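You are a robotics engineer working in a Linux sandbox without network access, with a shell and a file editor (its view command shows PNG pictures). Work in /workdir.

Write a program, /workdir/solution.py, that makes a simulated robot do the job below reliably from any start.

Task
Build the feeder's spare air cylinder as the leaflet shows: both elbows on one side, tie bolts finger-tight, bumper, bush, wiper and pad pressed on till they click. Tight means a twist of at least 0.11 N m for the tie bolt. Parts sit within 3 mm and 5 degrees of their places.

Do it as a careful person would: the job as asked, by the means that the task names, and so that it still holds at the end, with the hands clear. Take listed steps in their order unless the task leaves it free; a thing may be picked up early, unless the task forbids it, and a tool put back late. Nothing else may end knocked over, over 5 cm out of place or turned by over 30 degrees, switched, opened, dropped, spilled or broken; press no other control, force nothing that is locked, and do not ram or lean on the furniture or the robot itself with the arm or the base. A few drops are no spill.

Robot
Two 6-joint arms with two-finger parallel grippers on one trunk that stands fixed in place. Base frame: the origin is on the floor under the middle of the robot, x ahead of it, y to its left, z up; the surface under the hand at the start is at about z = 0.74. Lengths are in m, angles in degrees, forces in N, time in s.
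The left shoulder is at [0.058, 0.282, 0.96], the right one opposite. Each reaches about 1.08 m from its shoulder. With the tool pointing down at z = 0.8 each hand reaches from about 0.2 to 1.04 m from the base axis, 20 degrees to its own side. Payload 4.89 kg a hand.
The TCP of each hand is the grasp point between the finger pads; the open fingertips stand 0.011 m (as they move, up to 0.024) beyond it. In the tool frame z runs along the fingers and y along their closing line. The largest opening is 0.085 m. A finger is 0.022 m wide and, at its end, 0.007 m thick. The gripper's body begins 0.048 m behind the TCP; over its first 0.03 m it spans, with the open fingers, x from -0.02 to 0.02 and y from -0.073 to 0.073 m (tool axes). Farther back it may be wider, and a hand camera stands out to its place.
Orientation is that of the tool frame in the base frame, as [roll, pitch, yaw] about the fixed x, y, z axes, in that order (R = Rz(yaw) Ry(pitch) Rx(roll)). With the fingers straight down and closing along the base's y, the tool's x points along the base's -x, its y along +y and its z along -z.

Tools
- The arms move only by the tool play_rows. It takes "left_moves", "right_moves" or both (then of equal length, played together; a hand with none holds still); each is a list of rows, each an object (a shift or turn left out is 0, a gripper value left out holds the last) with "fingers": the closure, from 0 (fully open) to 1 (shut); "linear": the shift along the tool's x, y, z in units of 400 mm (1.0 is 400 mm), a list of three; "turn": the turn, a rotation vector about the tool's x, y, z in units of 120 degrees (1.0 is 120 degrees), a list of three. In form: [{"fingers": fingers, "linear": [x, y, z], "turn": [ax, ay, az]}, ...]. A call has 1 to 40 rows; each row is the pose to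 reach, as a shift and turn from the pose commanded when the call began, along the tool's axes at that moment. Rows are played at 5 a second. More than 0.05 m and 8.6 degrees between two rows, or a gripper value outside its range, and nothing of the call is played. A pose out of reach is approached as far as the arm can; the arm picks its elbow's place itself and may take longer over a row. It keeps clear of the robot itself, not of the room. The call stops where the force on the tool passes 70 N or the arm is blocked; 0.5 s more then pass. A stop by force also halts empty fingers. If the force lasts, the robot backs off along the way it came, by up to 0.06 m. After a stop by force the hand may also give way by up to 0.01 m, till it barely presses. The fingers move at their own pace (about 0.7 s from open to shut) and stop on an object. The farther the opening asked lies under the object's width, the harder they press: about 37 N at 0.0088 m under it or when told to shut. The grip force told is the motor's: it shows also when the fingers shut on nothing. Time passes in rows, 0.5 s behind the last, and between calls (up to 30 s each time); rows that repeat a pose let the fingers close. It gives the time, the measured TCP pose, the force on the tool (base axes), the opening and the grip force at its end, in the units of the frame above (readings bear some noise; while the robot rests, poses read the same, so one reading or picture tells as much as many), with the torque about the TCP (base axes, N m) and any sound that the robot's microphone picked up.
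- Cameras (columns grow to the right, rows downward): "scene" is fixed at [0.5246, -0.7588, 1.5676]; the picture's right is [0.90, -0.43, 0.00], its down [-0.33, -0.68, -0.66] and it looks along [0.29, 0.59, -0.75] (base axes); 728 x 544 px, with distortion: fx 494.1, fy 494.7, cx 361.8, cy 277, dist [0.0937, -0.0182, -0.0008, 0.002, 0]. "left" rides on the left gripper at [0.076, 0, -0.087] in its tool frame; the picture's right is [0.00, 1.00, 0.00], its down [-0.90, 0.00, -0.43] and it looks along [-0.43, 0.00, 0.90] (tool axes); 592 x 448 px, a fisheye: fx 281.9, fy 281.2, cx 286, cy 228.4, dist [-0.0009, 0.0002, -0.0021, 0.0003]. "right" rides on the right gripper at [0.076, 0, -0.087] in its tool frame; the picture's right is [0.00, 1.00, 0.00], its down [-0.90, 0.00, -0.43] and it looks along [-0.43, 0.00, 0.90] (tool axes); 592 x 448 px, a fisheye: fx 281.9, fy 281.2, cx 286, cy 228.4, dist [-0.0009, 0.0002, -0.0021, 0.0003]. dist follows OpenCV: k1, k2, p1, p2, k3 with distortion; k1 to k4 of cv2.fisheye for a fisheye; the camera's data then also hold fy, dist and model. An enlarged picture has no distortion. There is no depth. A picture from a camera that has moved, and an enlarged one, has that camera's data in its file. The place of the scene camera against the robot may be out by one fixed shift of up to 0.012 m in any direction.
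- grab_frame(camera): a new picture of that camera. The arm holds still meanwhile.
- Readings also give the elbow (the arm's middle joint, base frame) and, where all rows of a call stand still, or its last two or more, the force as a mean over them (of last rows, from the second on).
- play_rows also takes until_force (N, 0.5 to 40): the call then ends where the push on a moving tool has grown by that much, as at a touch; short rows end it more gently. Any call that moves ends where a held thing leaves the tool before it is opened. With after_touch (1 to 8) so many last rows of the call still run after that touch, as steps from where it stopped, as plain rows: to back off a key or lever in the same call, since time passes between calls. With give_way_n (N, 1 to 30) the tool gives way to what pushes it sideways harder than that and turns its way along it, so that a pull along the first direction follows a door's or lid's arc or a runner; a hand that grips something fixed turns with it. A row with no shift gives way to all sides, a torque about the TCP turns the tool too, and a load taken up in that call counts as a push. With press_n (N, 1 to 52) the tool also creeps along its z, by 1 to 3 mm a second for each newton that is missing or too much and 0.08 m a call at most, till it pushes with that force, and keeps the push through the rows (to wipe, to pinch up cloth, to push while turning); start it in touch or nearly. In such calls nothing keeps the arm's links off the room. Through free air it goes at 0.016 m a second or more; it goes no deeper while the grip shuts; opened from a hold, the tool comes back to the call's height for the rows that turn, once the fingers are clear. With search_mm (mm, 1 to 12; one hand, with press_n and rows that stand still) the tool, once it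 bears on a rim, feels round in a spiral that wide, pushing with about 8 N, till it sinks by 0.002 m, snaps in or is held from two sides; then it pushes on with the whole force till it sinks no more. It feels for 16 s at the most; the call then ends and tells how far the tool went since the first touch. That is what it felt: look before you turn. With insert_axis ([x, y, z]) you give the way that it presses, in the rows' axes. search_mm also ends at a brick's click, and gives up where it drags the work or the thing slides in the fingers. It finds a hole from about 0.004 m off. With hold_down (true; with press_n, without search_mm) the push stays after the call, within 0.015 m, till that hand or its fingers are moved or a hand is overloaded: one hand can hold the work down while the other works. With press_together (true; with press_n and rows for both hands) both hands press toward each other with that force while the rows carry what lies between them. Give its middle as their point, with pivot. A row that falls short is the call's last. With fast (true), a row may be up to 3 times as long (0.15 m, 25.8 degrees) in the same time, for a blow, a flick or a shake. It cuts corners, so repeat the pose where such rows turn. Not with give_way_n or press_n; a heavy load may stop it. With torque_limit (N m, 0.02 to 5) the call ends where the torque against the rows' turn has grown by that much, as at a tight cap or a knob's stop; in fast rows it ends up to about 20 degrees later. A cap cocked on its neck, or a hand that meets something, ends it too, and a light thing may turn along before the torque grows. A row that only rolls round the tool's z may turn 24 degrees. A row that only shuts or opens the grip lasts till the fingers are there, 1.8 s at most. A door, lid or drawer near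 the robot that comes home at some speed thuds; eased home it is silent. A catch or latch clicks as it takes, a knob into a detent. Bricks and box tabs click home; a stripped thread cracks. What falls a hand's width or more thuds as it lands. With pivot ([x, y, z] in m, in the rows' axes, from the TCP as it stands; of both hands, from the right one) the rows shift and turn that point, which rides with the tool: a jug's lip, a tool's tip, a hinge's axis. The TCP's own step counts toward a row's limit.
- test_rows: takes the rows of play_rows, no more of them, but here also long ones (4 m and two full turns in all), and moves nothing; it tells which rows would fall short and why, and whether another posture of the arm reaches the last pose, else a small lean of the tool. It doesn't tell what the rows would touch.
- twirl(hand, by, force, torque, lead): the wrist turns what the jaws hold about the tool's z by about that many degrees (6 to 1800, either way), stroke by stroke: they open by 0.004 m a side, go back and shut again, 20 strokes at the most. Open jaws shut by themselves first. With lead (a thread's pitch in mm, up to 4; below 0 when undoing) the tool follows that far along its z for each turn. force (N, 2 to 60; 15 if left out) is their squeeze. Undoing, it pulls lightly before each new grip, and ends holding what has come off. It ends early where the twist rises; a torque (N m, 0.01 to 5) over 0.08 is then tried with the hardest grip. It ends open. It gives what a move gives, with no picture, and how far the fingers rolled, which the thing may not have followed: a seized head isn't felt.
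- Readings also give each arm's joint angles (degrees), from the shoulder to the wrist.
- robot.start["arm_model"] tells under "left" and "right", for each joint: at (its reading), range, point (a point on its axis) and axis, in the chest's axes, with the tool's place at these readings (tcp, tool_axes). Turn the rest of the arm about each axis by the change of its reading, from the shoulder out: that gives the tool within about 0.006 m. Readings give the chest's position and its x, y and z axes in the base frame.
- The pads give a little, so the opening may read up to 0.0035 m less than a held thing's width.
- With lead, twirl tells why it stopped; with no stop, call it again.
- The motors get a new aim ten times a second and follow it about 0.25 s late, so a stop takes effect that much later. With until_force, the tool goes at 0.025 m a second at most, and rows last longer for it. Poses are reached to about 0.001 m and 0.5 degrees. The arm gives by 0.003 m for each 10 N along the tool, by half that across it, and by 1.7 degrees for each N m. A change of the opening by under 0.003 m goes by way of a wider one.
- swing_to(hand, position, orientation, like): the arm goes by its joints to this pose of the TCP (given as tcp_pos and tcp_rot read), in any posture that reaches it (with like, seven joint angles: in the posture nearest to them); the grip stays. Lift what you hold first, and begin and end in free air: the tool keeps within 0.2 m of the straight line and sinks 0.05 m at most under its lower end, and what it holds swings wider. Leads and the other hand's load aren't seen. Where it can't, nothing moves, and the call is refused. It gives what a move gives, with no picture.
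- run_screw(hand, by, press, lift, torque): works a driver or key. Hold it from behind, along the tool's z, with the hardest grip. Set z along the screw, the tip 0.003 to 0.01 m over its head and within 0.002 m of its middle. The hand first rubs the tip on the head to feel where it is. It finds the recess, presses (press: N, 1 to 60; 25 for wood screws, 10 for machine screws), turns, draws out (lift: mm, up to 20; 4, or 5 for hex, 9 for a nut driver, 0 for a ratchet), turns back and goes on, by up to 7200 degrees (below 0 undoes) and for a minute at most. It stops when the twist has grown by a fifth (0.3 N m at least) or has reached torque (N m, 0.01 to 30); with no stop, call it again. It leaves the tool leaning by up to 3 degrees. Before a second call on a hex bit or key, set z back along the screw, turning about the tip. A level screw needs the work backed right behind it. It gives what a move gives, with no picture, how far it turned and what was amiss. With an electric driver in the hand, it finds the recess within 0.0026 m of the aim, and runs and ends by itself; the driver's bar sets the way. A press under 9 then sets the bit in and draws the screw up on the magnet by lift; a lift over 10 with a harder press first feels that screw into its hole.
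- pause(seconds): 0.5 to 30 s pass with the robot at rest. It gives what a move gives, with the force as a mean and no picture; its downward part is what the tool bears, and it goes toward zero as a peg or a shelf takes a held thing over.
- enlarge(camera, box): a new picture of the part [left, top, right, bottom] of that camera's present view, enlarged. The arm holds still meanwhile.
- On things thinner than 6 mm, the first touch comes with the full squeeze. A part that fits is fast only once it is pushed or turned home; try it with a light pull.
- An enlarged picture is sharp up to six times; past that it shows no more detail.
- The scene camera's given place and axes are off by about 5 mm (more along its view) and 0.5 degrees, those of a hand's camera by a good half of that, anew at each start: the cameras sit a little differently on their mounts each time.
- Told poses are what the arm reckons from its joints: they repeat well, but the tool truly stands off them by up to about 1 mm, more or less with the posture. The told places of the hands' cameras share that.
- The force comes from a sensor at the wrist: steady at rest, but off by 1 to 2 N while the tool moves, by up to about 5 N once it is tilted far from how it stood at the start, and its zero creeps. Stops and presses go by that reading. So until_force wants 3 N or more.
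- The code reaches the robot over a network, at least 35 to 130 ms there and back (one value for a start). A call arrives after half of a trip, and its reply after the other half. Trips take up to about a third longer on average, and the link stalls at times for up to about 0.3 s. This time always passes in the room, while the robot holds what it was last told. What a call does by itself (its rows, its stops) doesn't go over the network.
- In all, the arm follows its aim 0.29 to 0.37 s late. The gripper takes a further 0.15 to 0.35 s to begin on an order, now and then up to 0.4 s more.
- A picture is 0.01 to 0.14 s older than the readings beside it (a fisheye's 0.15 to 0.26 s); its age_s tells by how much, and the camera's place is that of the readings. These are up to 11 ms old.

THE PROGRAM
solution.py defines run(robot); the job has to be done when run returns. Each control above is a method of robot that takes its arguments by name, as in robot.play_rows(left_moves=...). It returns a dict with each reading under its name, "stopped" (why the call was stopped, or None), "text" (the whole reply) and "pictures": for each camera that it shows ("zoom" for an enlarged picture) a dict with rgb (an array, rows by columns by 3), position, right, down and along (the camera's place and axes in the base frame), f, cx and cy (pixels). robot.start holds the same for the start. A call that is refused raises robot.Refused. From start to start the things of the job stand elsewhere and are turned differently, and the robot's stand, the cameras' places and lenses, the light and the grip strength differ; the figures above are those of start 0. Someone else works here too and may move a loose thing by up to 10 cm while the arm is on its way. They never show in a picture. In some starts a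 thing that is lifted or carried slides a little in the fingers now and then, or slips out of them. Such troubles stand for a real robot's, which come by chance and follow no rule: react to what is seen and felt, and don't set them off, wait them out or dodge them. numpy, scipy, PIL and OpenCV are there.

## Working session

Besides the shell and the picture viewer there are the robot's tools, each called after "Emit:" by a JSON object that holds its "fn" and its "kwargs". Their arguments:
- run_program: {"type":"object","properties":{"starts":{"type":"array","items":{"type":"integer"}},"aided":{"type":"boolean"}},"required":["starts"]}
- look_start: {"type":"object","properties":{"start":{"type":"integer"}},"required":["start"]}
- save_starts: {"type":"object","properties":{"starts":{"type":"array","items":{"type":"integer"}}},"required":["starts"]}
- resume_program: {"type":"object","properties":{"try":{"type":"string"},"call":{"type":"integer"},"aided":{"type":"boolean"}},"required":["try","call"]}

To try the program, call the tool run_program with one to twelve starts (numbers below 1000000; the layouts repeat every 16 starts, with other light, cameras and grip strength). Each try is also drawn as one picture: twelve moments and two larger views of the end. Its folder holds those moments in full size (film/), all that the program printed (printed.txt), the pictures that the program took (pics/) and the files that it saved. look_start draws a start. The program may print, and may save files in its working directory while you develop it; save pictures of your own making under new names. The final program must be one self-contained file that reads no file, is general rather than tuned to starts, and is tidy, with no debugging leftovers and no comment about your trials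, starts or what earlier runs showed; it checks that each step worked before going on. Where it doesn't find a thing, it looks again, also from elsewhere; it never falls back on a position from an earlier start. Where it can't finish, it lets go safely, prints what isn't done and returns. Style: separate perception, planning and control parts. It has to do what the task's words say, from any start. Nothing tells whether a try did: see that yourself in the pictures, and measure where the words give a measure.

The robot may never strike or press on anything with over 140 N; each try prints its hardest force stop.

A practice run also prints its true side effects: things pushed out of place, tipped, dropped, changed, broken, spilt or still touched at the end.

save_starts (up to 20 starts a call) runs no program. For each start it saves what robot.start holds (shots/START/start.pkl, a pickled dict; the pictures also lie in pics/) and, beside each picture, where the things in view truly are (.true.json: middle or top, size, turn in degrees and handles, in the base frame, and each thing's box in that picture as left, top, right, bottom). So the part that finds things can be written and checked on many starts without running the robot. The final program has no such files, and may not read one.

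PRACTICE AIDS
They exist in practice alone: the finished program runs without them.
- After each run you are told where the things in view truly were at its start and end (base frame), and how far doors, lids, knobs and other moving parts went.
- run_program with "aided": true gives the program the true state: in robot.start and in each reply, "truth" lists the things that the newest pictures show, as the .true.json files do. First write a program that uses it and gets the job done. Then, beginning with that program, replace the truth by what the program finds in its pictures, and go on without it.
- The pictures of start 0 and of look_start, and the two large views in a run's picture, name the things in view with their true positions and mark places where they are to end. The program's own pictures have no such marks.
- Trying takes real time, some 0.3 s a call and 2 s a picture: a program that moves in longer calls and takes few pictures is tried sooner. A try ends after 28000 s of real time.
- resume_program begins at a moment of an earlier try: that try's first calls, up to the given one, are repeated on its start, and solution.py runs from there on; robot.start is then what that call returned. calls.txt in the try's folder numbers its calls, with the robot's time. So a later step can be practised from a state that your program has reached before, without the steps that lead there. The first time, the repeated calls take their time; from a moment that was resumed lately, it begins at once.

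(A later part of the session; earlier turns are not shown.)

```bash
cd /workdir && cat dev/d1_top.py dev/d2_eyes.py dev/t4.py dev/lib.py dev/rec.py dev/dbg.py
```

```text
class TopView:
    """Wide pictures laid over one another on level planes; columns run along x and rows along y."""

    CELL = 2 * MM
    CORNER = np.array([0.27, -0.76])
    SIZE = (496, 784)

    def __init__(self, views, height):
        self.views, self.height = views, height
        self.masks = [self._open_part(view) for view in views]
        self.bare = np.max([likeness(self._lay(view.hues, pixels), "teal") * (weight > 0.1)
                            for view, pixels, weight in self._planes(0.0)], axis=0) > 0.5

    @staticmethod
    def _open_part(view):
        mask = view.within(np.dstack(np.meshgrid(*map(np.arange, view.size)))).astype(np.uint8)
        gripper, tool = view.gripper
        for box in gripper.boxes:
            corners = view.project(tool.to_world(box_surface(box, 0.01)))
            cv2.fillConvexPoly(mask, cv2.convexHull(corners.astype(np.int32)), 0)
        return cv2.erode(mask, np.ones((7, 7), np.uint8)).astype(np.float32)

    @staticmethod
    def _lay(image, pixels):
        return cv2.remap(image, pixels, None, cv2.INTER_LINEAR)

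    def place(self, column, row, rise=0.0):
        x, y = self.CORNER[0] + self.CELL * column, self.CORNER[1] + self.CELL * row
        return np.stack([x, y, 0 * x + self.height + rise], -1)

    def _planes(self, rise):
        """For each view: where the cells of a plane lie in it, and how well it sees them."""
        coarse = self.place(*np.meshgrid(*(np.arange(3.5, size, 8) for size in self.SIZE)), rise)
        for view, mask in zip(self.views, self.masks):
            pixels = cv2.resize(view.project(coarse).astype(np.float32), self.SIZE)
            steepness = cv2.resize(unit(view.frame.p - coarse)[..., 2].astype(np.float32) ** 5, self.SIZE)
            yield view, pixels, self._lay(mask, pixels) * steepness

    def layers(self, rise, colour):
        """The colour's likeness and the edge field on a plane, as means over the views."""
        total, weights = 0, 0.02
        for view, pixels, weight in self._planes(rise):
            layers = [self._lay(likeness(view.hues, colour), pixels), edge_field(self._lay(view.tones, pixels), 3)]
            total, weights = total + np.dstack(layers) * weight[..., None], weights + weight
        return cv2.split(total / weights[..., None])

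    def _stencils(self, face, heading):
        half = int(face.size * MM / self.CELL) + 6
        fine = np.arange(-3 * half - 1, 3 * half + 2) * self.CELL / MM / 3
        x, y = np.einsum("ji,jkl->ikl", about_z(heading)[:2, :2], np.meshgrid(fine, fine))
        cover = cv2.resize(face.covers(x, y).astype(np.float32), (2 * half + 1,) * 2, interpolation=cv2.INTER_AREA)
        beside = cv2.dilate(cover, np.ones((9, 9))) - cv2.dilate(cover, np.ones((3, 3)))
        gy, gx = np.gradient(cv2.GaussianBlur(cover, (0, 0), 0.6))
        slope = np.hypot(gx, gy) + 1e-6
        return (cover / cover.sum() - 0.5 * beside / beside.sum(),
                (gx * gx - gy * gy) / slope / slope.sum(), 2 * gx * gy / slope / slope.sum())

    def candidates(self, face, foot, area):
        """The likeliest frames, with their scores, of a thing with that face whose foot is that high."""
        layers = self.layers(foot + face.height * MM, face.colour)
        best, headings = np.zeros_like(layers[0]), np.zeros_like(layers[0])
        for heading in face.headings:
            colour, cosine, sine = (cv2.filter2D(layer, -1, stencil)
                                    for layer, stencil in zip(layers, self._stencils(face, heading)))
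            score = np.maximum(colour, 0) * (cosine + sine) * area
            headings[score > best] = heading
            best = np.maximum(best, score)
        rows, columns = np.nonzero((best == cv2.dilate(best, np.ones((21, 21)))) & (best > max(0.08, 0.4 * best.max())))
        peaks = sorted(zip(best[rows, columns], rows, columns), reverse=True)[:4]
        return [(score, upright(self.place(column, row, foot), headings[row, column])) for score, row, column in peaks]


def disc(diameter):
    cells = int(diameter / TopView.CELL) | 1
    return cv2.getStructuringElement(cv2.MORPH_ELLIPSE, (cells, cells))


class Survey:
    """Finds the things on the bench in a set of wide pictures, and enters them in its map."""

    def __init__(self, views, bench):
        self.views, self.bench = views, bench
        self.top = TopView(views, bench.height)
        self.cells = self.top.place(*np.meshgrid(*map(np.arange, TopView.SIZE)))

    def _views_of(self, frame):
        steepest = sorted(self.views, key=lambda view: -unit(view.frame.p - frame.p)[2])
        return steepest[:2] + [view for view in steepest[2:] if unit(view.frame.p - frame.p)[2] > 0.7]

    def _under(self, thing, frame, margin):
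        x, y, _ = np.moveaxis(frame.to_local(self.cells), -1, 0) / MM
        return cv2.dilate(replace(thing.face, inner=0).covers(x, y).astype(np.uint8), disc(2 * margin)) > 0

    def _turned_to_elbow(self, thing, frame):
        def shown(turned):
            points = turned.to_world(box_surface(thing.shape.boxes[-1], 3 * MM))
            return sum(view.colour_share(points, "black") or 0.0 for view in self._views_of(frame))

        turns = (0, 180) if thing is FIXTURE else (0, 90, 180, 270)
        return max((frame @ upright([0, 0, 0], turn) for turn in turns), key=shown)

    def _options(self, thing, foot, area):
        """Where the thing may stand, as (quality, thing, frame)."""
        for score, frame in self.top.candidates(thing.face, foot * MM, area):
            if thing in (FIXTURE, CAP):
                frame = self._turned_to_elbow(thing, frame)
            sighting = measure(self._views_of(frame), thing.shape, [frame], STANDING, 0)
            if sighting.support > 0.33 and score * sighting.support > 0.075:
                yield score * sighting.support, thing, sighting.frame

    def _taken(self, thing, frame):
        """Whether something else is known to stand there."""
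        for other, place in self.bench.places.items():
            if abs(place.p[2] - frame.p[2]) < 4 * MM:
                for face, offset in ((other.face, place.to_local(frame.p)), (thing.face, frame.to_local(place.p))):
                    if replace(face, inner=0).covers(*offset[:2] / MM):
                        return True
        return False

    def _enter(self, options):
        for _, thing, frame in sorted(options, key=lambda option: -option[0]):
            if thing not in self.bench.places and not self._taken(thing, frame):
                self.bench.places[thing] = frame

    def _enter_bolts(self):
        wanted = [bolt for bolt in BOLTS if bolt not in self.bench.places]
        holder, sightings = self.bench.places[HOLDER], []
        for along in HOLDER_HOLES:
            hole = upright(holder.to_world(np.array([along, 0, BOLTS[0].foot]) * MM))
            sighting = measure(self._views_of(hole), BOLT_SHAPE, [hole], LEANING, 0.006, [(HOLDER.shape, holder)])
            head = sighting.frame.to_world(BOLTS[0].face.points())
            shares = [share for share in (view.colour_share(head, "teal") for view in self._views_of(hole)) if share is not None]
            if sighting.support > 0.4 and shares and np.mean(shares) < 0.5 and sighting.frame.lean < 6:
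                sightings.append(sighting)
        sightings = sorted(sightings, key=lambda sighting: -sighting.support)[:len(wanted)]
        for bolt, sighting in zip(wanted, sorted(sightings, key=lambda sighting: -sighting.frame.p[1])):
            self.bench.places[bolt] = sighting.frame

    def _blocked(self):
        """The cells that are not bare bench, and those of them that belong to something bulky."""
        blocked = cv2.morphologyEx((~self.top.bare).astype(np.uint8), cv2.MORPH_OPEN, disc(0.008))
        blocked = cv2.morphologyEx(blocked, cv2.MORPH_CLOSE, disc(0.02))
        blocked[self._under(FIXTURE, self.bench.fixture, 0.01)] = 0
        return blocked, cv2.morphologyEx(blocked, cv2.MORPH_OPEN, disc(0.125))

    def _enter_surroundings(self, blocked, bulky):
        """The bench's edges, and points on the bulky things: the leaflet slopes back, the rest is upright."""
        columns, rows = (np.nonzero(self.top.bare.sum(axis) > 100)[0][[0, -1]] for axis in (0, 1))
        self.bench.edges = self.top.place(columns, rows)[:, :2].T
        clutter = cv2.dilate(bulky, disc(0.06)) & blocked
        for thing, frame in self.bench.places.items():
            clutter[self._under(thing, frame, 0.012) & (bulky == 0)] = 0
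        clutter = cv2.dilate(cv2.morphologyEx(clutter, cv2.MORPH_OPEN, disc(0.02)), disc(0.012))
        depth = cv2.distanceTransform(clutter, cv2.DIST_L2, 3) * TopView.CELL
        white = cv2.blur((self.top.layers(0.0, "grey")[0] - 0.4) * clutter, (45, 45)) > 0
        heights = np.where(white, np.minimum(0.03 + 2 * depth, 0.275), 0.15)
        chosen = np.zeros_like(white)
        chosen[rows[0]:rows[1]:5, columns[0]:columns[1]:5] = True
        chosen &= (clutter > 0) & (depth < 0.16) & (self.cells[..., 0] > self.bench.fixture.p[0])
        rim = chosen & (depth < 0.013)
        self.bench.clutter = np.vstack([self.cells[chosen] + heights[chosen, None] * UP] + [
            self.cells[rim & (heights > rise)] + rise * UP for rise in np.arange(0.005, 0.15, 0.015)])

    def enter_all(self):
        """Looks for every thing that has no place in the map yet."""
        if FIXTURE not in self.bench.places:
            self._enter(self._options(FIXTURE, 0, 1))
            if FIXTURE not in self.bench.places:
                return
        blocked, bulky = self._blocked()
        wanted = [thing for thing in (*RACKS, *LEAFLET_ORDER) if thing not in self.bench.places and thing not in BOLTS]
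        self._enter(option for thing in wanted for foot in {thing.foot, 0} for option in self._options(thing, foot, 1 - bulky))
        if HOLDER in self.bench.places:
            self._enter_bolts()
        self._enter_surroundings(blocked, bulky)

    def refine(self):
        """Measures the loose things again, as after the cameras have been calibrated."""
        for thing in self.bench.loose():
            frame = self.bench.places[thing]
            spread = LEANING if thing in BOLTS else STANDING
            sighting = measure(self._views_of(frame), thing.shape, [frame], spread, 0.008, self.bench.bodies(thing))
            if sighting.support > 0.45:
                self.bench.places[thing] = sighting.frame


class Eyes:
    """Takes pictures with the hand cameras and measures things in them."""

    def __init__(self, robot, bench):
        self.robot, self.bench = robot, bench
        self.mounts = {hand: np.zeros(6) for hand in HANDS}

    def picture(self, arm, points):
        """An enlarged picture that takes in the points."""
        arm.wait()
        turn = arm.tool.R @ np.array([[0, 1, 0], np.cross(unit(CAMERA_LOOK), [0, 1, 0]), unit(CAMERA_LOOK)]).T
        place = arm.tool.to_world(CAMERA_PLACE)
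        camera = Camera(self.robot.start["pictures"][arm.hand], Frame(place, turn).nudged(self.mounts[arm.hand]))
        pixels = np.clip(camera.project(points), 0, camera.size)
        half = np.clip(np.ptp(pixels, axis=0).max() / 2, camera.size[0] / 12, camera.size[1] / 2)
        middle = np.clip((pixels.min(0) + pixels.max(0)) / 2, half, camera.size - half)
        box = [int(round(edge)) for edge in np.r_[middle - half, middle + half]]
        picture = self.robot.enlarge(camera=arm.hand, box=box)["pictures"]["zoom"]
        frame = Frame(place, told_frame(picture).R).nudged(self.mounts[arm.hand])
        return View(picture, frame, [(Gripper(arm.opening, 0.7 * MM), arm.tool)])

    def close_up(self, arm, shape, frame, margin=0.008, heights=(-1, 1)):
        skin = shape.skin[(shape.skin[:, 2] >= heights[0]) & (shape.skin[:, 2] <= heights[1])]
        rim = margin * np.vstack([np.eye(3), -np.eye(3)])
        return self.picture(arm, (frame.to_world(skin[::3])[:, None] + rim).reshape(-1, 3))

    def measure(self, views, shape, frame, spread, reach, others=()):
        """The thing's frame that fits the views best; spread is in mm and degrees, along its axes."""
        spread = np.r_[np.array(spread[:3]) * MM, np.radians(spread[3:])]
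        fit = fit_edges(views, shape, lambda step: [frame.nudged(step)] * len(views), spread, reach, others)
        return frame.nudged(fit.values), fit

    def calibrate(self, hand, views):
        """Finds how the camera sits on its mount, and the fixture, from views all round the fixture."""
        def fixture(values):
            return self.bench.fixture.nudged(np.r_[values[:3], 0, 0, values[3]])

        def frames_of(values):
            return [view.frame @ view.frame.nudged(values[4:]).inverse() @ fixture(values) for view in views]

        spread = [0.01, 0.01, 0.001, 0.03] + [0.003] * 3 + [0.003] * 3
        others = self.bench.bodies()[1:]
        fit = fit_edges(views, FIXTURE, frames_of, spread, 0.016, others)
        fit = fit_edges(views, FIXTURE, frames_of, spread, 0.002, others, fit.values)
        return fit.values[4:], fixture(fit.values), fit
exec(open('/workdir/dev/lib.py').read())
R=sorted(glob.glob('/workdir/runs/027_*'))[int(sys.argv[1])::2]; ims=[]
oe=Survey._enter
def ent(s,o):
    o=list(o); oe(s,o)
    for q,t,f in o:
        if s.bench.places.get(t) is f:
            if q<0.17: low.append(f'{t.name.split()[-1]} {q:.2f}')
        elif not s._taken(t,f): fal.append(f'{t.name.split()[-1]}@{(f.p[2]-.74)*1000:.0f} {q:.2f}')
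Survey._enter=ent
for r in R:
    L=load(r.split('/')[-1]); T=truths(L); V=[viewof(l,Z6)[0] for l in L.values()]; t0=time.time(); low=[]; fal=[]
    for v in V: v.balance(v.bench_colour(.74))
    b=Bench(.74); Survey(V,b).enter_all(); out=[]
    for p in [*RACKS,*LEAFLET_ORDER]:
        if p not in b.places: out.append('MISSING '+p.name); continue
        tr=[T[x.name][0] for x in (BOLTS if p in BOLTS else [p]) if x.name in T]
        if tr:
            e=min(np.linalg.norm(b.places[p].p-t.p) for t in tr)*1000
            if e>8: out.append(f'{p.name} {e:.0f}')
    print(r[-2:],round(time.time()-t0),b.fixture.p[:2],round(b.fixture.heading),'cap',round(wrapped(b.places[CAP].heading-T['front cap'][0].heading)),(b.edges-b.fixture.p[:2,None]).ravel(),len(b.clutter),out,'low',low,'false',fal)
    pickle.dump(dict(edges=b.edges,clutter=b.clutter,places={t.name:(f.p,f.R) for t,f in b.places.items()}),open(r+'/map.pkl','wb'))
    im=np.zeros((330,450,3),np.uint8); P=b.points(); P=P[np.argsort(P[:,2])]
    for p in P: cv2.circle(im,(int((0.7-p[1])*330),int((1.3-p[0])*330)),1,[int(c) for c in cv2.applyColorMap(np.uint8([[min(255,(p[2]-.73)*900)]]),cv2.COLORMAP_JET)[0,0]],-1)
    ims.append(im)
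sheet(ims,f'/workdir/pics/b{sys.argv[1]}.png',2)
import pickle,sys,glob,json,time
for f in 'a_model b_shape d_fit d1_top d2_eyes e_plan f_ctrl rec dbg'.split(): exec(open(f'/workdir/dev/{f}.py').read())
def load(run):
    return {l['n']:l for l in pickle.load(open(glob.glob(f'/workdir/runs/{run}*/log.pkl')[0],'rb'))}
def toolof(l,h): return Frame(np.array(l['readings'][h+'_tcp_pos']),Rotation.from_euler('xyz',l['readings'][h+'_tcp_rot'],degrees=True).as_matrix())
def viewof(l,mounts):
    p=dict(l,rgb=cv2.imdecode(l['jpg'],1)); h=l['cam']; tool=toolof(l,h)
    fr=Frame(tool.to_world(CAMERA_PLACE),told_frame(p).R).nudged(mounts[h])
    return View(p,h,fr,(Gripper(l['readings'][h+'_opening'],0.7*MM),tool)),tool
Z6={h:np.zeros(6) for h in HANDS}
def truths(L):
    T={}
    for l in L.values():
        for t in l.get('truth') or []: T[(t['name'],round(t['centre'][1],2) if t['name']=='tie bolt' else 0)]=t
    out={}; k=0
    for (n,_),t in T.items():
        c=np.array(t['centre']); c[2]=t['foot_top_z'][0]
        if n=='tie bolt': k+=1; n=f'tie bolt {k}'
        out[n]=(upright(c,t['yaw']+90)@upright([0.0145,0,0]) if n=='front cap' else upright(c,t['yaw']),t)
    return out


import pickle, base64, traceback, time
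np.set_printoptions(precision=2, suppress=True, linewidth=200)
class Rec:
    """dev wrapper: logs calls and pictures"""
    def __init__(s, robot):
        s._r = robot; s.start = robot.start; s.Refused = robot.Refused; s.last = dict(robot.start); s.n = 0; s.pics = []; s.f = open('trace.txt', 'w'); s.truth = {}
    def __getattr__(s, name):
        def f(**k):
            s.n += 1
            r = getattr(s._r, name)(**k)
            s.last.update(r)
            h = k.get('hand') or ('left' if 'left_moves' in k else 'right' if 'right_moves' in k else None)
            opt = {a: b for a, b in k.items() if not a.endswith('_moves') and a != 'insert_axis'}
            extra = [x for x in r['text'].split('\n') if not x.startswith(('left_', 'right_', 'chest', 't:', 'left joints', 'right joints'))]
            line = f"{s.n} {name} {opt}"
            if h:
                rows = k.get(h + '_moves', [])
                line += f" {h[0]} n={len(rows)} t={r['t']} {r[h+'_tcp_pos']} {r[h+'_tcp_rot']} F{r[h+'_force']} T{r[h+'_torque']} o={r[h+'_opening']} g={r[h+'_finger_force']}"
            s.f.write(line + ' ' + ' | '.join(extra) + '\n'); s.f.flush()
            for c, p in (r.get('pictures') or {}).items():
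                q = dict(p); q['jpg'] = cv2.imencode('.png', np.ascontiguousarray(q.pop('rgb')))[1]
                s.pics.append(dict(q, n=s.n, cam=k.get('camera'), truth=r.get('truth'), readings={a: b for a, b in s.last.items() if a.startswith(('left_', 'right_'))}))
            return r
        return f
    def note(s, *a):
        t = ' '.join(str(x) for x in a); print(f'[{s.n}]', t); s.f.write('## ' + t + '\n')
    def save(s):
        pickle.dump(s.pics, open('log.pkl', 'wb'))
def rel(a, b):
    d = b.inverse() @ a
    return f"d={d.p*1000} r={Rotation.from_matrix(d.R).as_rotvec(degrees=True)}"
import pickle
np.set_printoptions(precision=3, suppress=True, linewidth=200)
def overlay(view, bodies, others=(), gamma=0.75):
    im=(255*(view.rgb[...,::-1]/255.)**gamma).astype(np.uint8).copy()
    for shape,frame in bodies:
        o=Outline(view,shape,frame,[b for b in list(bodies)+list(others) if b[1] is not frame])
        if len(o):
            for q in o.pixels(frame): cv2.circle(im,tuple(np.round(q*16).astype(int)),12,(255,0,255),-1,cv2.LINE_AA,4)
    return im
def sheet(ims, name, cols=3, w=None):
    if w: ims=[cv2.resize(i,(w,w),interpolation=cv2.INTER_AREA) for i in ims]
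    ims=list(ims)
    while len(ims)%cols: ims.append(ims[0]*0)
    cv2.imwrite(name,np.vstack([np.hstack(ims[i:i+cols]) for i in range(0,len(ims),cols)]))
def hough(views, frames, rmax, z0, z1, shape=None, res=0.1):
    """edge evidence for circles (r,z) about the frame's axis"""
    rs=np.arange(2,rmax,res); zs=np.arange(z0,z1,res); a=np.linspace(0,2*np.pi,48,endpoint=False)
    tot=np.zeros((len(zs),len(rs)))
    for v,f in zip(views,frames):
        gx,gy=(cv2.Sobel(v.tones,cv2.CV_32F,*d,scale=1/8) for d in ((1,0),(0,1)))
        pw=(gx*gx+gy*gy).sum(-1)
        g=np.dstack([(gx*gx-gy*gy).sum(-1),(2*gx*gy).sum(-1),pw])
        for i,z in enumerate(zs):
            P=np.stack([rs[:,None]*np.cos(a),rs[:,None]*np.sin(a),z+0*rs[:,None]*a],-1)*MM
            T=np.c_[-np.sin(a),np.cos(a),0*a]
            q=v.project(f.to_world(P)); t=unit(v.project(f.to_world(P+1e-4*T))-q)
            s=v.sample(g,q)
            c=(s[...,0]*(t[...,1]**2-t[...,0]**2)-s[...,1]*2*t[...,0]*t[...,1])/(s[...,2]+1e-6)
            m=np.sqrt(s[...,2])
            tot[i]+=(np.maximum(c,0)**16*m/(m+8)*v.within(q)).mean(1)
    tot/=len(views)
    pk=(tot==ndimage.maximum_filter(tot,7))
    out=sorted([(round(float(tot[i,j]),2),round(float(rs[j]),2),round(float(zs[i]),2)) for i,j in zip(*np.nonzero(pk))],reverse=True)
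    return out
```

```bash
cd /workdir && cat dev/e_plan.py dev/f_ctrl.py
```

```text
# ======================================================================================
# Planning
# ======================================================================================

class ArmModel:
    """Where an arm's links lie for a tool pose, with the elbow up."""

    def __init__(self, model, chest):
        points = np.array(model["point"]) + chest
        across, wrist_axis, roll_axis = (np.array(model["axis"][k]) for k in (1, 5, 6))

        def in_plane(v):
            return np.linalg.norm(v - (v @ across) * across)

        self.base = points[0]
        self.upper, self.fore = in_plane(points[3] - points[1]), in_plane(points[4] - points[3])
        self.offset = (points[5] - self.base) @ across
        self.wrist = abs((points[6] - points[5]) @ wrist_axis)
        self.tool = abs((np.array(model["tcp"]) + chest - points[5]) @ roll_axis)

    def posture(self, tool):
        """Spare reach, the last joint's angle and the links as (end, end, radius); None if out of reach."""
        wrist = tool.p - self.tool * tool.axis
        x, y, _ = wrist - self.base
        if np.hypot(x, y) < 0.2:
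            return None
        bearing = np.arctan2(y, x) - np.arcsin(self.offset / np.hypot(x, y))
        ahead, left, _ = about_z(np.degrees(bearing)).T
        inward = left * np.sign(self.offset)
        knuckle = unit(np.cross(tool.axis, left))
        bend = wrist - self.wrist * knuckle
        end = bend - self.offset * left
        forward, rise = (end - self.base) @ ahead, end[2] - self.base[2]
        far = np.hypot(forward, rise)
        spare = self.upper + self.fore - far
        roll = np.degrees(np.arctan2(np.cross(-knuckle, tool.R[:, 0]) @ tool.axis, -knuckle @ tool.R[:, 0]))
        if spare < 0.003 or forward < 0.16 or abs(tool.axis @ left) > 0.85 or abs(roll) > 168:
            return None
        lift = np.arctan2(rise, forward) + np.arccos((self.upper ** 2 + far ** 2 - self.fore ** 2) / (2 * self.upper * far))
        elbow = self.base + self.upper * (np.cos(lift) * ahead + np.sin(lift) * UP)
        links = [(tool.p - 0.13 * tool.axis, wrist - 0.02 * tool.axis, 0.04),
                 (wrist, bend - 0.02 * knuckle, 0.041),
                 (bend, end - 0.015 * inward, 0.042),
                 (end, elbow, 0.042),
                 (elbow + 0.02 * inward, elbow + 0.15 * inward, 0.06),
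                 (elbow + 0.138 * inward, self.base + 0.138 * inward, 0.055)]
        return spare, roll, links

    def within_reach(self, tool, spare=0.008):
        """The pose, drawn level towards the middle of the arm's range as far as it has to be."""
        way = unit((tool.p - self.base) * [1, 1, 0])
        way *= -1 if np.linalg.norm((tool.p - self.base)[:2]) > 0.58 else 1
        for pull in np.arange(0, 0.25, 0.005):
            posture = self.posture(tool.shifted(pull * way))
            if posture and posture[0] >= spare:
                return tool.shifted(pull * way)
        return None


def box_distances(points, boxes):
    gaps = np.maximum(np.maximum(boxes[:, None, :, 0] - points, points - boxes[:, None, :, 1]), 0)
    return np.sqrt((gaps ** 2).sum(-1).min(1, initial=1.0))


def line_distance(points, a, b):
    along = np.clip((points - a) @ (b - a) / ((b - a) @ (b - a)), 0, 1)
    return np.sqrt(((points - a - along[:, None] * (b - a)) ** 2).sum(1).min(initial=1.0))


HAND_FITTINGS = np.array([[(0.064, 0.099), (-0.021, 0.021), (-0.116, -0.082)],
                          [(0.03, 0.07), (-0.012, 0.012), (-0.128, -0.1)],
                          [(-0.055, -0.03), (-0.019, 0.019), (-0.121, -0.082)],
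                          [(-0.034, 0.034), (-0.034, 0.034), (-0.13, -0.094)]])


@dataclass
class Grasp:
    """A way to take a part: the tool's pose, and the opening with which it comes."""
    hand: str
    tool: Frame
    opening: float
    cost: float


def grip_point(part, tilt):
    """Where the part's foot lies in the tool frame when it is held upright with that tilt."""
    sine = np.sin(np.radians(tilt))
    crossing = 0.011 * np.sin(np.radians(np.clip(2 * tilt, -90, 90)))
    rise = part.grip * MM + 0.011 * abs(sine) - crossing * sine
    return np.array([crossing, 0, fingertip(part.width * MM - 0.001)]) - rise * tool_turn(0, tilt)[2]


def tool_for(part, frame, yaw, tilt):
    """The tool's pose that holds the part where it is, with yaw and tilt in the part's own axes."""
    if part is SEAL:
        turn = tool_turn(0, 0, tilt)
        wall = np.array([0, -0.026 * np.sign(tilt), 0.0])
        return frame @ upright([0, 0, 0], yaw) @ Frame(wall - turn[:, 2] * fingertip(0.013), turn)
    turn = frame.R @ tool_turn(yaw, tilt)
    return Frame(frame.p - turn @ grip_point(part, tilt), turn)


def between(start, goal, step=0.04, turn=7.0):
    """Poses from just after start to goal; a thing that is upright at both ends stays so."""
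    first, last = tool_angles(start.R), tool_angles(goal.R)
    count = int(max(np.linalg.norm(goal.p - start.p) / step, np.linalg.norm(last - first) / turn)) + 1
    return [Frame(start.p + s * (goal.p - start.p), tool_turn(*(first + s * (last - first))))
            for s in np.arange(1, count + 1) / count]


class Planner:
    """Chooses grasps and routes that are within reach and clear of everything known."""

    YAWS = np.arange(-150, 151, 15)

    def __init__(self, start, bench):
        self.arms = {hand: ArmModel(start["arm_model"][hand], np.array(start["chest position"])) for hand in HANDS}
        self.bench = bench

    def rest(self, hand):
        base = self.arms[hand].base
        return Frame(np.array([base[0] + 0.3, 0.3 if hand == "left" else -0.48, self.bench.height + 0.36]), tool_turn(0, 0))

    def obstacles(self, hand, without=None):
        """Points on all that this hand has to keep clear of, the other arm at rest included."""
        other = HANDS[1 - HANDS.index(hand)]
        rest = self.rest(other)
        ball = unit(box_surface(np.array([(-1.0, 1.0)] * 3), 0.8))
        links = self.arms[other].posture(rest)[2] + [(rest.p + 0.05 * UP, rest.p + 0.1 * UP, 0.09)]
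        skin = [centre + radius * ball for a, b, radius in links for centre in np.linspace(a, b, 6)]
        return np.vstack([self.bench.points(without)] + skin)

    def clearance(self, hand, tool, opening, points, load=None):
        """Least gaps of the fingertips and of all the rest; negative if the pose is out of reach."""
        posture = self.arms[hand].posture(tool)
        if posture is None:
            return -1.0, -1.0
        boxes = np.vstack([Gripper(opening).boxes, HAND_FITTINGS])
        near = tool.to_local(points[((points - (tool.p - 0.05 * tool.axis)) ** 2).sum(1) < 0.16 ** 2])
        over_bench = tool.p[2] + (boxes * tool.R[2][:, None]).min(2).sum(1) - self.bench.height
        off_wall = self.bench.wall - tool.p[1] - (boxes * tool.R[1][:, None]).max(2).sum(1)
        gaps = np.min([box_distances(near, boxes), over_bench, off_wall], axis=0)
        tips = np.isin(np.arange(len(boxes)), (0, 1, 5, 6))
        rest = [gaps[~tips].min()]
        for a, b, radius in posture[2]:
            near = points[((points > np.minimum(a, b) - 0.11) & (points < np.maximum(a, b) + 0.11)).all(1)]
            rest.append(min(line_distance(near, a, b), min(a[2], b[2]) - self.bench.height,
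                            self.bench.wall - max(a[1], b[1])) - radius - 0.008)
        if load:
            shape, frame = load[0], tool @ load[1]
            local = frame.to_local(points)
            beside = np.maximum(np.hypot(local[:, 0], local[:, 1]) - shape.span, 0)
            rest.append(np.hypot(beside, np.maximum(np.abs(local[:, 2] - shape.height / 2) - shape.height / 2, 0)).min())
        return gaps[tips].min(), min(rest)

    def column_cost(self, hand, tool, opening, points, rise):
        """The cost of coming straight down to a pose from rise above it; None if that can't be done."""
        postures = [self.arms[hand].posture(tool.shifted(h * UP)) for h in (0, rise)]
        if None in postures:
            return None
        tips, rest = 1.0, 1.0
        for h in np.linspace(0, rise, int(rise / 0.04) + 2):
            gaps = self.clearance(hand, tool.shifted(h * UP), opening, points)
            tips, rest = min(tips, gaps[0]), min(rest, gaps[1])
            if tips < 0.0015 or rest < 0.006:
                return None
        spare = min(posture[0] for posture in postures)
        return (max(0, 1 - tips / 0.005) + 3 * max(0, 1 - rest / 0.025) ** 2 + 2 * max(0, 1 - spare / 0.04) ** 2
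                + 0.5 * (postures[0][1] / 150) ** 2)

    def best_column(self, hand, tools, opening, points, rise):
        costs = [(self.column_cost(hand, tool, opening, points, rise), tool) for tool in tools]
        return min((Grasp(hand, tool, opening, cost) for cost, tool in costs if cost is not None),
                   key=lambda grasp: grasp.cost, default=None)

    def taking(self, hand, part, tilt, yaws):
        frame = self.bench.places[part].shifted(UP * 0.002 * (part is SEAL))
        tools = [tool_for(part, frame, yaw, tilt) for yaw in yaws]
        rise = 0.055 if part in BOLTS else 0.035
        return self.best_column(hand, tools, 0.018 if part is SEAL else min(part.width * MM + 0.014, FULL_OPENING), self.obstacles(hand, part), rise)

    def fitting(self, hand, part, tilt):
        seat = self.bench.seat(part).shifted((0.007 if part in BOLTS else 0.014 if part is SEAL else 0.003) * UP)
        yaws = [0] if part is CAP else self.YAWS[np.abs(self.YAWS) <= 105]
        tools = [tool_for(part, seat, yaw, tilt) for yaw in yaws]
        rise = part.mouths[0] * MM + 0.008
        return self.best_column(hand, tools, part.width * MM + 0.006, self.obstacles(hand, part), rise)

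    def transfer(self, part):
        """The best pair of grasps, where the part is and at its seat; None if there is none."""
        options = []
        for rank, tilt in enumerate(part.tilts):
            for hand in HANDS:
                if options and min(option[0] for option in options) < 0.4 * rank + 1.0:
                    break
                take = self.taking(hand, part, tilt, [0] if part is CAP else self.YAWS)
                fit = take and self.fitting(hand, part, tilt)
                if fit:
                    across = max(0.0, -take.tool.p[1] * np.sign(self.arms[hand].base[1]))
                    options.append((take.cost + fit.cost + 0.4 * rank + 5 * across, take, fit))
        return min(options, key=lambda option: option[0])[1:] if options else None

    def route(self, hand, start, goal, opening, load=None):
        """Poses from start to goal: up, across and down, as low as is clear of things."""
        points, arm = self.obstacles(hand), self.arms[hand]
        ends = [self.clearance(hand, pose, opening, points, load) for pose in (start, goal)]
        wanted = min(0.025, max(0.015, 0.9 * np.min(ends)))
        low, high = sorted([start.p[2], goal.p[2]])
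        best = (-2.0, None)
        for level in np.r_[low, np.arange(high, max(high, self.bench.height + 0.46) + 0.01, 0.03)]:
            over = [pose.shifted(max(0, level - pose.p[2]) * UP) for pose in (start, goal)]
            legs = [between(start, over[0]) if level > start.p[2] else [], between(*over),
                    between(over[1], goal) if level > goal.p[2] else []]
            legs = [[arm.within_reach(pose, 0.004) for pose in leg] for leg in legs]
            path = legs[0] + legs[1] + legs[2]
            if any(pose is None for pose in path):
                continue
            gap = wanted
            for k, pose in enumerate(path):
                plumb = any(np.linalg.norm((pose.p - end.p)[:2]) < 1e-4 for end in (start, goal))
                if not plumb or len(legs[0]) - 1 <= k < len(legs[0]) + len(legs[1]):
                    gap = min(gap, *self.clearance(hand, pose, opening, points, load))
                if gap <= best[0]:
                    break
            if not legs[0]:
                gap = min(gap, *ends[0])
            if gap >= wanted:
                return path
            best = max(best, (gap, path), key=lambda option: option[0])
        return best[1] if best[0] > 0.004 else None


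# ======================================================================================
# Control
# ======================================================================================

class Trouble(Exception):
    """A step did not work."""


class Slipped(Trouble):
    """The part has left the fingers."""


class Arm:
    """Moves one hand and keeps its readings. aim is the pose that the robot was last told to hold."""

    def __init__(self, robot, hand, readings, planner):
        self.robot, self.hand, self.readings, self.planner = robot, hand, readings, planner
        self.part, self.hold = None, None
        self.aim = self.tool
        self.clicks = 0

    def call(self, control, **arguments):
        reply = getattr(self.robot, control)(**arguments)
        self.readings.update(reply)
        self.clicks += ("snap" in reply["text"]) - ("pop" in reply["text"])
        return reply

    @property
    def tool(self):
        turn = Rotation.from_euler("xyz", self.readings[self.hand + "_tcp_rot"], degrees=True)
        return Frame(np.array(self.readings[self.hand + "_tcp_pos"]), turn.as_matrix())

    @property
    def opening(self):
        return self.readings[self.hand + "_opening"]

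    @property
    def force(self):
        return np.array(self.readings[self.hand + "_force"])

    @property
    def held(self):
        """Where the held part is."""
        return self.tool @ self.hold

    def holds(self, part):
        return -0.0045 < self.opening - part.width * MM < 0.002 and self.readings[self.hand + "_finger_force"] > 3

    def track_aim(self, asked, touched):
        """The joints stick a little, so a reading near the pose asked for counts only in part."""
        tool = self.tool
        shift, turn = tool.p - asked.p, Rotation.from_matrix(tool.R @ asked.R.T)
        share = np.where((np.abs(shift) > 1.5 * MM) | (touched & (UP > 0)), 1.0, 0.25)
        turn = turn if turn.magnitude() > np.radians(1.0) else Rotation.from_rotvec(0.25 * turn.as_rotvec())
        self.aim = Frame(asked.p + share * shift, turn.as_matrix() @ asked.R)

    def play(self, poses, **options):
        """Plays the poses as rows; tells why that stopped early, if it did."""
        for first in range(0, len(poses), 40):
            batch = poses[first:first + 40]
            steps = [self.aim.inverse() @ pose for pose in batch]
            rows = [{"linear": (step.p / 0.4).tolist(),
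                     "turn": (Rotation.from_matrix(step.R).as_rotvec(degrees=True) / 120).tolist()} for step in steps]
            stopped = self.call("play_rows", **{self.hand + "_moves": rows}, **options)["stopped"]
            if stopped and "now the measured one" in stopped:
                self.aim = self.tool
            else:
                self.track_aim(batch[-1], bool(stopped) or "press_n" in options)
            if self.part and not self.holds(self.part):
                raise Slipped(f"the {self.part.name} left the fingers")
            if stopped:
                return stopped
        return None

    def glide(self, goal, step=0.02, **options):
        return self.play(between(self.aim, goal, step), **options)

    def rise(self, height, step=0.02):
        return self.glide(self.aim.shifted(height * UP), step)

    def feel(self, goal, step=0.003, force=4.5):
        """Moves slowly towards goal; tells whether something was met on the way."""
        return self.glide(goal, step, until_force=force) is not None

    def travel(self, goal):
        load = self.part and (self.part.shape, self.hold)
        path = self.planner.route(self.hand, self.aim, goal, self.opening, load)
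        if path is None:
            raise Trouble("there is no clear way for the hand")
        stopped = self.play(path + path[-1:])
        if stopped or np.linalg.norm(self.tool.p - goal.p) > 0.015:
            raise Trouble(f"the hand did not arrive ({stopped or 'out of reach'})")

    def set_opening(self, opening):
        closure = float(np.clip(1 - opening / FULL_OPENING, 0, 1))
        self.call("play_rows", **{self.hand + "_moves": [{"fingers": closure}]})

    def press(self, force, rows=6, **options):
        """Pushes straight down with that force."""
        down = (-self.aim.R[2]).tolist()
        return self.play([self.aim] * rows, press_n=force, insert_axis=down, **options)

    def wait(self):
        self.call("pause", seconds=0.5)
```

```bash
cd /workdir && cat dev/j1.py dev/tr.sh dev/show.py; tail -40 solution.py | cut -c1-250
```

```text
def looking(point, far, yaw, tilt):
    R = tool_turn(yaw, tilt)
    return Frame(point - R @ (CAMERA_PLACE + far * CAMERA_LOOK), R)

CALIB = True
class Job:
    def __init__(s, robot):
        s.robot = robot; s.bench = Bench(0.74); s.planner = Planner(robot.start, s.bench); s.eyes = Eyes(robot, s.bench)
        rd = dict(robot.start)
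        s.arms = {h: Arm(robot, h, rd, s.planner) for h in HANDS}
    def state(s):
        b = s.bench
        return dict(mounts=s.eyes.mounts, fixture=(b.fixture.p, b.fixture.R), wall=b.wall, clutter=b.clutter.astype(np.float32), places={p.name: (f.p, f.R) for p, f in b.places.items()}, fitted=[p.name for p in b.fitted])
    def restore(s, st):
        b = s.bench; P = {p.name: p for p in LEAFLET_ORDER}
        s.eyes.mounts = st['mounts']; b.fixture = Frame(*st['fixture']); b.wall = st['wall']; b.clutter = st['clutter']; b.places = {P[n]: Frame(*f) for n, f in st['places'].items()}; b.fitted = [P[n] for n in st['fitted']]
    def use(s, hand):
        o = s.arms[HANDS[1 - HANDS.index(hand)]]
        if np.linalg.norm(o.tool.p - s.planner.rest(o.hand).p) > 0.02: o.travel(s.planner.rest(o.hand))
        return s.arms[hand]
    def setup(s):
        b = s.bench; note = s.robot.note
        b.fixture = upright([0.628, -0.044, 0.74]); b.wall = 0.6
        for h in HANDS: s.arms[h].play(between(s.arms[h].tool, s.planner.rest(h)))
        T = s.robot.grab_frame(camera='scene')['truth']; k = 0
        for t in T:
            c = np.array(t['centre']); c[2] = t['foot_top_z'][0]
            if t['name'] == 'tie bolt': b.places[BOLTS[k]] = upright(c); k += 1
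            elif t['name'] == 'front cap': b.places[CAP] = upright(c, t['yaw'] + 90) @ upright([0.0145, 0, 0])
            elif t['name'] in ('bolt holder', 'peg board', 'piston stand'):
                z = t['size']; hh = 0.012 if t['name'] == 'peg board' else z[2]
                b.clutter = np.vstack([b.clutter, upright(c, t['yaw']).to_world(box_surface(np.array([(-z[0]/2, z[0]/2), (-z[1]/2, z[1]/2), (0, hh)]), 0.008))])
            else: b.places[[p for p in LEAFLET_ORDER if p.name == t['name']][0]] = upright(c)
        for h in (HANDS if CALIB else ()):
            arm = s.use(h); views = []
            for yaw, tilt, far in ((0, 25, 0.36), (-70, -10, 0.3), (0, -15, 0.3), (110, -10, 0.3)):
                arm.travel(s.planner.arms[h].within_reach(looking(b.fixture.p + 0.04 * UP, far, yaw * (1 if h == 'right' else -1), tilt)))
                views.append(s.eyes.close_up(arm, FIXTURE, b.fixture, 0.016, (0.035, 1)))
            m, fx, fit = s.eyes.calibrate(h, views)
            note('calib', h, m * 1000, fx.p * 1000, fx.heading, fit.support)
            s.eyes.mounts[h] = m; b.fixture = fx
    def truth(s, *names):
        return [(t['name'], t['centre'], t['foot_top_z'], t['tilt']) for t in s.robot.last['truth'] if any(t['name'] in n for n in names)]
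    def take(s, part, loose=False):
        b = s.bench; note = s.robot.note; eyes = s.eyes
        t0 = time.time(); take, fit = s.planner.transfer(part)
        if part is SEAL:
            arm = s.use('left'); f = upright(b.places[part].p, 45)
            def pose(r, z, roll=40, op=0.03):
                R = tool_turn(0, 0, roll)
                return f @ Frame(np.array([0, -r, z])*MM - R @ [0, -op/2, fingertip(op)], R)
            arm.set_opening(0.03); arm.travel(pose(34, 25)); z = -3.5
            arm.feel(pose(34, z), 0.004)
            arm.play([pose(30,z), pose(27,z), pose(27,z), pose(26,z+2), pose(25,z+4), pose(24,z+6), pose(22,z+7), pose(20,z+7), pose(20,z+7), pose(26,z+7), pose(26,12), pose(26,25)])
            b.places[part] = f.nudged([0, 0.0065, 0, -np.radians(10), 0, 0]); loose = True
            take = s.planner.taking('left', part, 7, [0]); fit = s.planner.fitting('left', part, 7)
        note('PLAN', part.name, take.hand, tool_angles(take.tool.R), tool_angles(fit.tool.R), round(take.cost, 2), round(fit.cost, 2), round(time.time() - t0, 1))
        arm = s.use(take.hand); frame = b.places[part]; hold = take.tool.inverse() @ frame
        arm.set_opening(take.opening)
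        over = s.planner.arms[arm.hand].within_reach(take.tool.shifted((part.shape.height - part.grip * MM + 0.02) * UP))
        arm.travel(over)
        v = eyes.close_up(arm, part.shape, frame)
        f, ft = eyes.measure([v], part.shape, frame, (4, 4, 3 if loose else 0.01, *([3, 3] if part in BOLTS or loose else [0.01, 0.01]), 3), 0.008, b.bodies(part) + [(Shape([(0,0),(12,0),(12,45),(0,45)]), frame)] * (part in BOLTS))
        note(' seen', rel(f, frame), round(ft.support, 2), ft.points)
        if part not in (CAP, SEAL): f = Frame(f.p, Rotation.align_vectors([f.axis], [UP])[0].as_matrix())
        b.places[part] = f
        goal = f @ hold.inverse()
        arm.glide(goal.shifted((over.p[2] - goal.p[2]) * UP))
        if part is SEAL: arm.glide(goal.shifted(0.005 * UP)); arm.feel(goal.shifted(-0.006 * UP), 0.001, 3)
        elif arm.feel(goal, 0.005): note(' touched on the way down')
        arm.set_opening(0)
        note(' gripped', arm.opening, arm.force, arm.holds(part))
        assert arm.holds(part)
        hold = arm.tool.inverse() @ f
        if part is not SEAL: hold = hold.shifted([0, -hold.to_world(np.array([0, 0, part.grip * MM]))[1], 0])
        arm.part, arm.hold = part, hold
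        try: arm.glide(arm.aim.shifted((0.07 if part in BOLTS else 0.03) * f.axis), 0.01)
        except Slipped:
            arm.part = None; note(' SLIPPED'); arm.set_opening(take.opening); arm.rise(0.03)
            return s.take(part, True)
        del b.places[part]
        return arm, take, fit
    def put(s, part):
        b = s.bench; note = s.robot.note; eyes = s.eyes
        arm, take, fit = s.take(part)
        seat = b.seat(part)
        if part is not CAP: seat = Frame(seat.p, about_z(tool_angles(fit.tool.R)[0] - tool_angles(arm.hold.R.T)[0]))
        first = seat.shifted((part.mouths[0] + 8) * MM * UP)
        arm.travel(first @ arm.hold.inverse())
        v = eyes.close_up(arm, part.shape, arm.held, 0.004)
        g, ft = eyes.measure([v], part.shape, arm.held, (2, 2, 2, 3, 3, 1), 0.003, b.bodies())
        note(' in hand, free', rel(g, arm.held), round(ft.support, 2), ft.points, arm.opening, s.truth(part.name))
        t = 2 if part in (SEAL, ROD, BARREL, *BOLTS) else 0.01
        g, ft = eyes.measure([v], part.shape, arm.held, (2, 2, 0.01, t, t, 1), 0.003, b.bodies())
        note(' in hand, level', rel(g, arm.held), round(ft.support, 2), ft.points)
        if part in (SEAL, ROD, *BOLTS): arm.hold = arm.tool.inverse() @ g
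        others = b.bodies() + [(part.shape, g)]
        offset = np.zeros(3)
        if ROD in b.fitted and part not in BOLTS:
            v = eyes.close_up(arm, ROD.shape, b.places[ROD], 0.006, (0.15, 1))
            r, ft = eyes.measure([v], ROD.shape, b.places[ROD], (3, 3, 3, .01, .01, 1), 0.004, [o for o in others if o[0] is not ROD.shape])
            note(' rod top free', rel(r, b.seat(ROD)), round(ft.support, 2), ft.points)
            r, ft = eyes.measure([v], ROD.shape, b.places[ROD], (3, 3, .01, .01, .01, 1), 0.004, [o for o in others if o[0] is not ROD.shape])
            note(' rod top', rel(r, b.seat(ROD)), round(ft.support, 2), ft.points, s.truth('piston rod'))
        arm.glide(seat.shifted((part.mouths[0] + 4) * MM * UP) @ arm.hold.inverse())
        hit = arm.feel(seat.shifted(-4 * MM * UP) @ arm.hold.inverse(), 0.005, 8)
        note(' down', hit, rel(arm.held, seat), arm.force, arm.clicks)
        if hit and part is not SEAL:
            arm.press(12)
            note(' pressed', rel(arm.held, seat), arm.force, arm.clicks)
        if arm.held.p[2] - seat.p[2] > (0.012 if part in BOLTS or part is SEAL or part.clicks else 0.004):
            arm.press(12, 2, search_mm=4)
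            note(' searched', rel(arm.held, seat), arm.force, arm.clicks)
            hit = arm.feel(arm.aim.shifted((seat.p[2] - 4 * MM - arm.held.p[2]) * UP), 0.005, 8)
            note(' down', hit, rel(arm.held, seat), arm.force, arm.clicks)
        if part.clicks:
            for n in (20, 30, 40):
                if arm.clicks: break
                arm.press(n)
                note(' pressed', n, rel(arm.held, seat), arm.force, arm.clicks)
            arm.clicks = 0
        b.places[part] = b.seat(part); b.fitted.append(part); arm.part = None
        arm.set_opening(part.width * MM + 0.008)
        arm.rise((part.mouths[0] + 10) * MM if part in (RING, BUMPER, TUBE, BUSH) else 0.13 if part in (BARREL, CAP) else 0.05)
        v = eyes.close_up(arm, part.shape, seat, 0.012)
        g, ft = eyes.measure([v], part.shape, b.seat(part), (.3, .3, 3, .01, .01, 1), 0.005, b.bodies(part))
        note(' placed', rel(g, b.seat(part)), round(ft.support, 2), ft.points, s.truth(part.name, 'piston rod'))

def run(robot):
    if STATE:
        st = pickle.loads(base64.b64decode(STATE)); 
        for p in st['start']['pictures'].values(): p['rgb'] = np.zeros(p.pop('shape'), np.uint8)
        robot.start.update(st['start'])
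    robot = Rec(robot)
    if STATE: robot.start.update({k: v for k, v in robot.pause(seconds=0.5).items() if k != 'pictures'}); robot.n += st['n']
    job = Job(robot)
    def dump():
        st = dict(job.state(), n=robot.n, start=dict(arm_model=robot.start['arm_model'], pictures={c: dict({k: v for k, v in p.items() if k != 'rgb'}, shape=p['rgb'].shape) for c, p in robot.start['pictures'].items()}))
        pickle.dump(st, open(f'state{robot.n}.pkl', 'wb'))
    try:
        if STATE: job.restore(st)
        else: job.setup()
        main(job, dump)
    except Exception:
        print(traceback.format_exc())
    robot.save()
#!/bin/bash
# tr.sh run from to
awk -v a=$2 -v b=$3 '/^[0-9]/{n=$1} n>=a && n<=b' /workdir/runs/$1*/trace.txt | grep -v '^[0-9]* pause\|^[0-9]* enlarge' | sed -e 's/play_rows //; s/{} //; s/the force on the tool changed by as much as was asked/FORCE/; s/; the commanded pose now lies on the row.s line, as far along as the tool got//; s/; the commanded pose is now the measured one/ (sync)/; s/ (left hand)//; s/ (right hand)//; s/until_force/uf/' | cut -c1-${4:-400}
import sys,pickle,cv2,numpy as np
run=sys.argv[1]; w=int(sys.argv[2]); ns=[int(a) for a in sys.argv[3:]]
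L=pickle.load(open(f'/workdir/runs/{run}/log.pkl','rb'))
ims=[]
for l in L:
    if l['n'] in ns or (len(ns)==2 and ns[1]<0 and ns[0]<=l['n']<=-ns[1]):
        i=cv2.imdecode(l['jpg'],1)[...,::-1]; i=(255*(i/255.)**0.8).astype(np.uint8)
        if l['cam']!='scene': i=i[::-1,::-1]
        i=cv2.resize(i,(w,w),interpolation=cv2.INTER_AREA); cv2.putText(i,str(l['n']),(3,16),0,0.55,(0,255,255),1); ims.append(i)
cols=min(len(ims),max(1,1800//w))
while len(ims)%cols: ims.append(ims[0]*0)
cv2.imwrite('/workdir/pics/m.png',np.vstack([np.hstack(ims[i:i+cols]) for i in range(0,len(ims),cols)]))
class Rec:
    """dev wrapper: logs calls and pictures"""
    def __init__(s, robot):
        s._r = robot; s.start = robot.start; s.Refused = robot.Refused; s.last = dict(robot.start); s.n = 0; s.pics = []; s.f = open('trace.txt', 'w'); s.truth = {}
    def __getattr__(s, name):
        def f(**k):
            s.n += 1
            r = getattr(s._r, name)(**k)
            s.last.update(r)
            h = k.get('hand') or ('left' if 'left_moves' in k else 'right' if 'right_moves' in k else None)
            opt = {a: b for a, b in k.items() if not a.endswith('_moves') and a != 'insert_axis'}
            extra = [x for x in r['text'].split('\n') if not x.startswith(('left_', 'right_', 'chest', 't:', 'left joints', 'right joints'))]
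            line = f"{s.n} {name} {opt}"
            if h:
                rows = k.get(h + '_moves', [])
                line += f" {h[0]} n={len(rows)} t={r['t']} {r[h+'_tcp_pos']} {r[h+'_tcp_rot']} F{r[h+'_force']} T{r[h+'_torque']} o={r[h+'_opening']} g={r[h+'_finger_force']}"
            s.f.write(line + ' ' + ' | '.join(extra) + '\n'); s.f.flush()
            for c, p in (r.get('pictures') or {}).items():
                q = dict(p); q['jpg'] = cv2.imencode('.png', np.ascontiguousarray(q.pop('rgb')))[1]
                s.pics.append(dict(q, n=s.n, cam=k.get('camera'), truth=r.get('truth'), readings={a: b for a, b in s.last.items() if a.startswith(('left_', 'right_'))}))
            return r
        return f
    def note(s, *a):
        t = ' '.join(str(x) for x in a); print(f'[{s.n}]', t); s.f.write('## ' + t + '\n')
    def save(s):
        pickle.dump(s.pics, open('log.pkl', 'wb'))
def rel(a, b):
    d = b.inverse() @ a
    return f"d={d.p*1000} r={Rotation.from_matrix(d.R).as_rotvec(degrees=True)}"
def run(robot):
    robot = Rec(robot); bench = Bench(0.74); planner = Planner(robot.start, bench); rd = dict(robot.start)
    arms = {h: Arm(robot, h, rd, planner) for h in HANDS}
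    for h in HANDS: arms[h].glide(planner.rest(h), 0.04)
    for h, spots in (('left', [(0.58, 0.3, 0), (0.88, 0.3, 5), (0.88, 0.0, 5)]), ('right', [(0.58, -0.36, 0), (0.88, -0.36, 5), (0.58, -0.02, 0)])):
        arm = arms[h]
        for x, y, t in spots:
            arm.glide(planner.arms[h].within_reach(Frame(np.array([x, y, 1.09]), tool_turn(0, t))), 0.04); arm.wait(); robot.grab_frame(camera=h)
        arm.glide(planner.rest(h), 0.04)
    robot.save()
STATE=None
```

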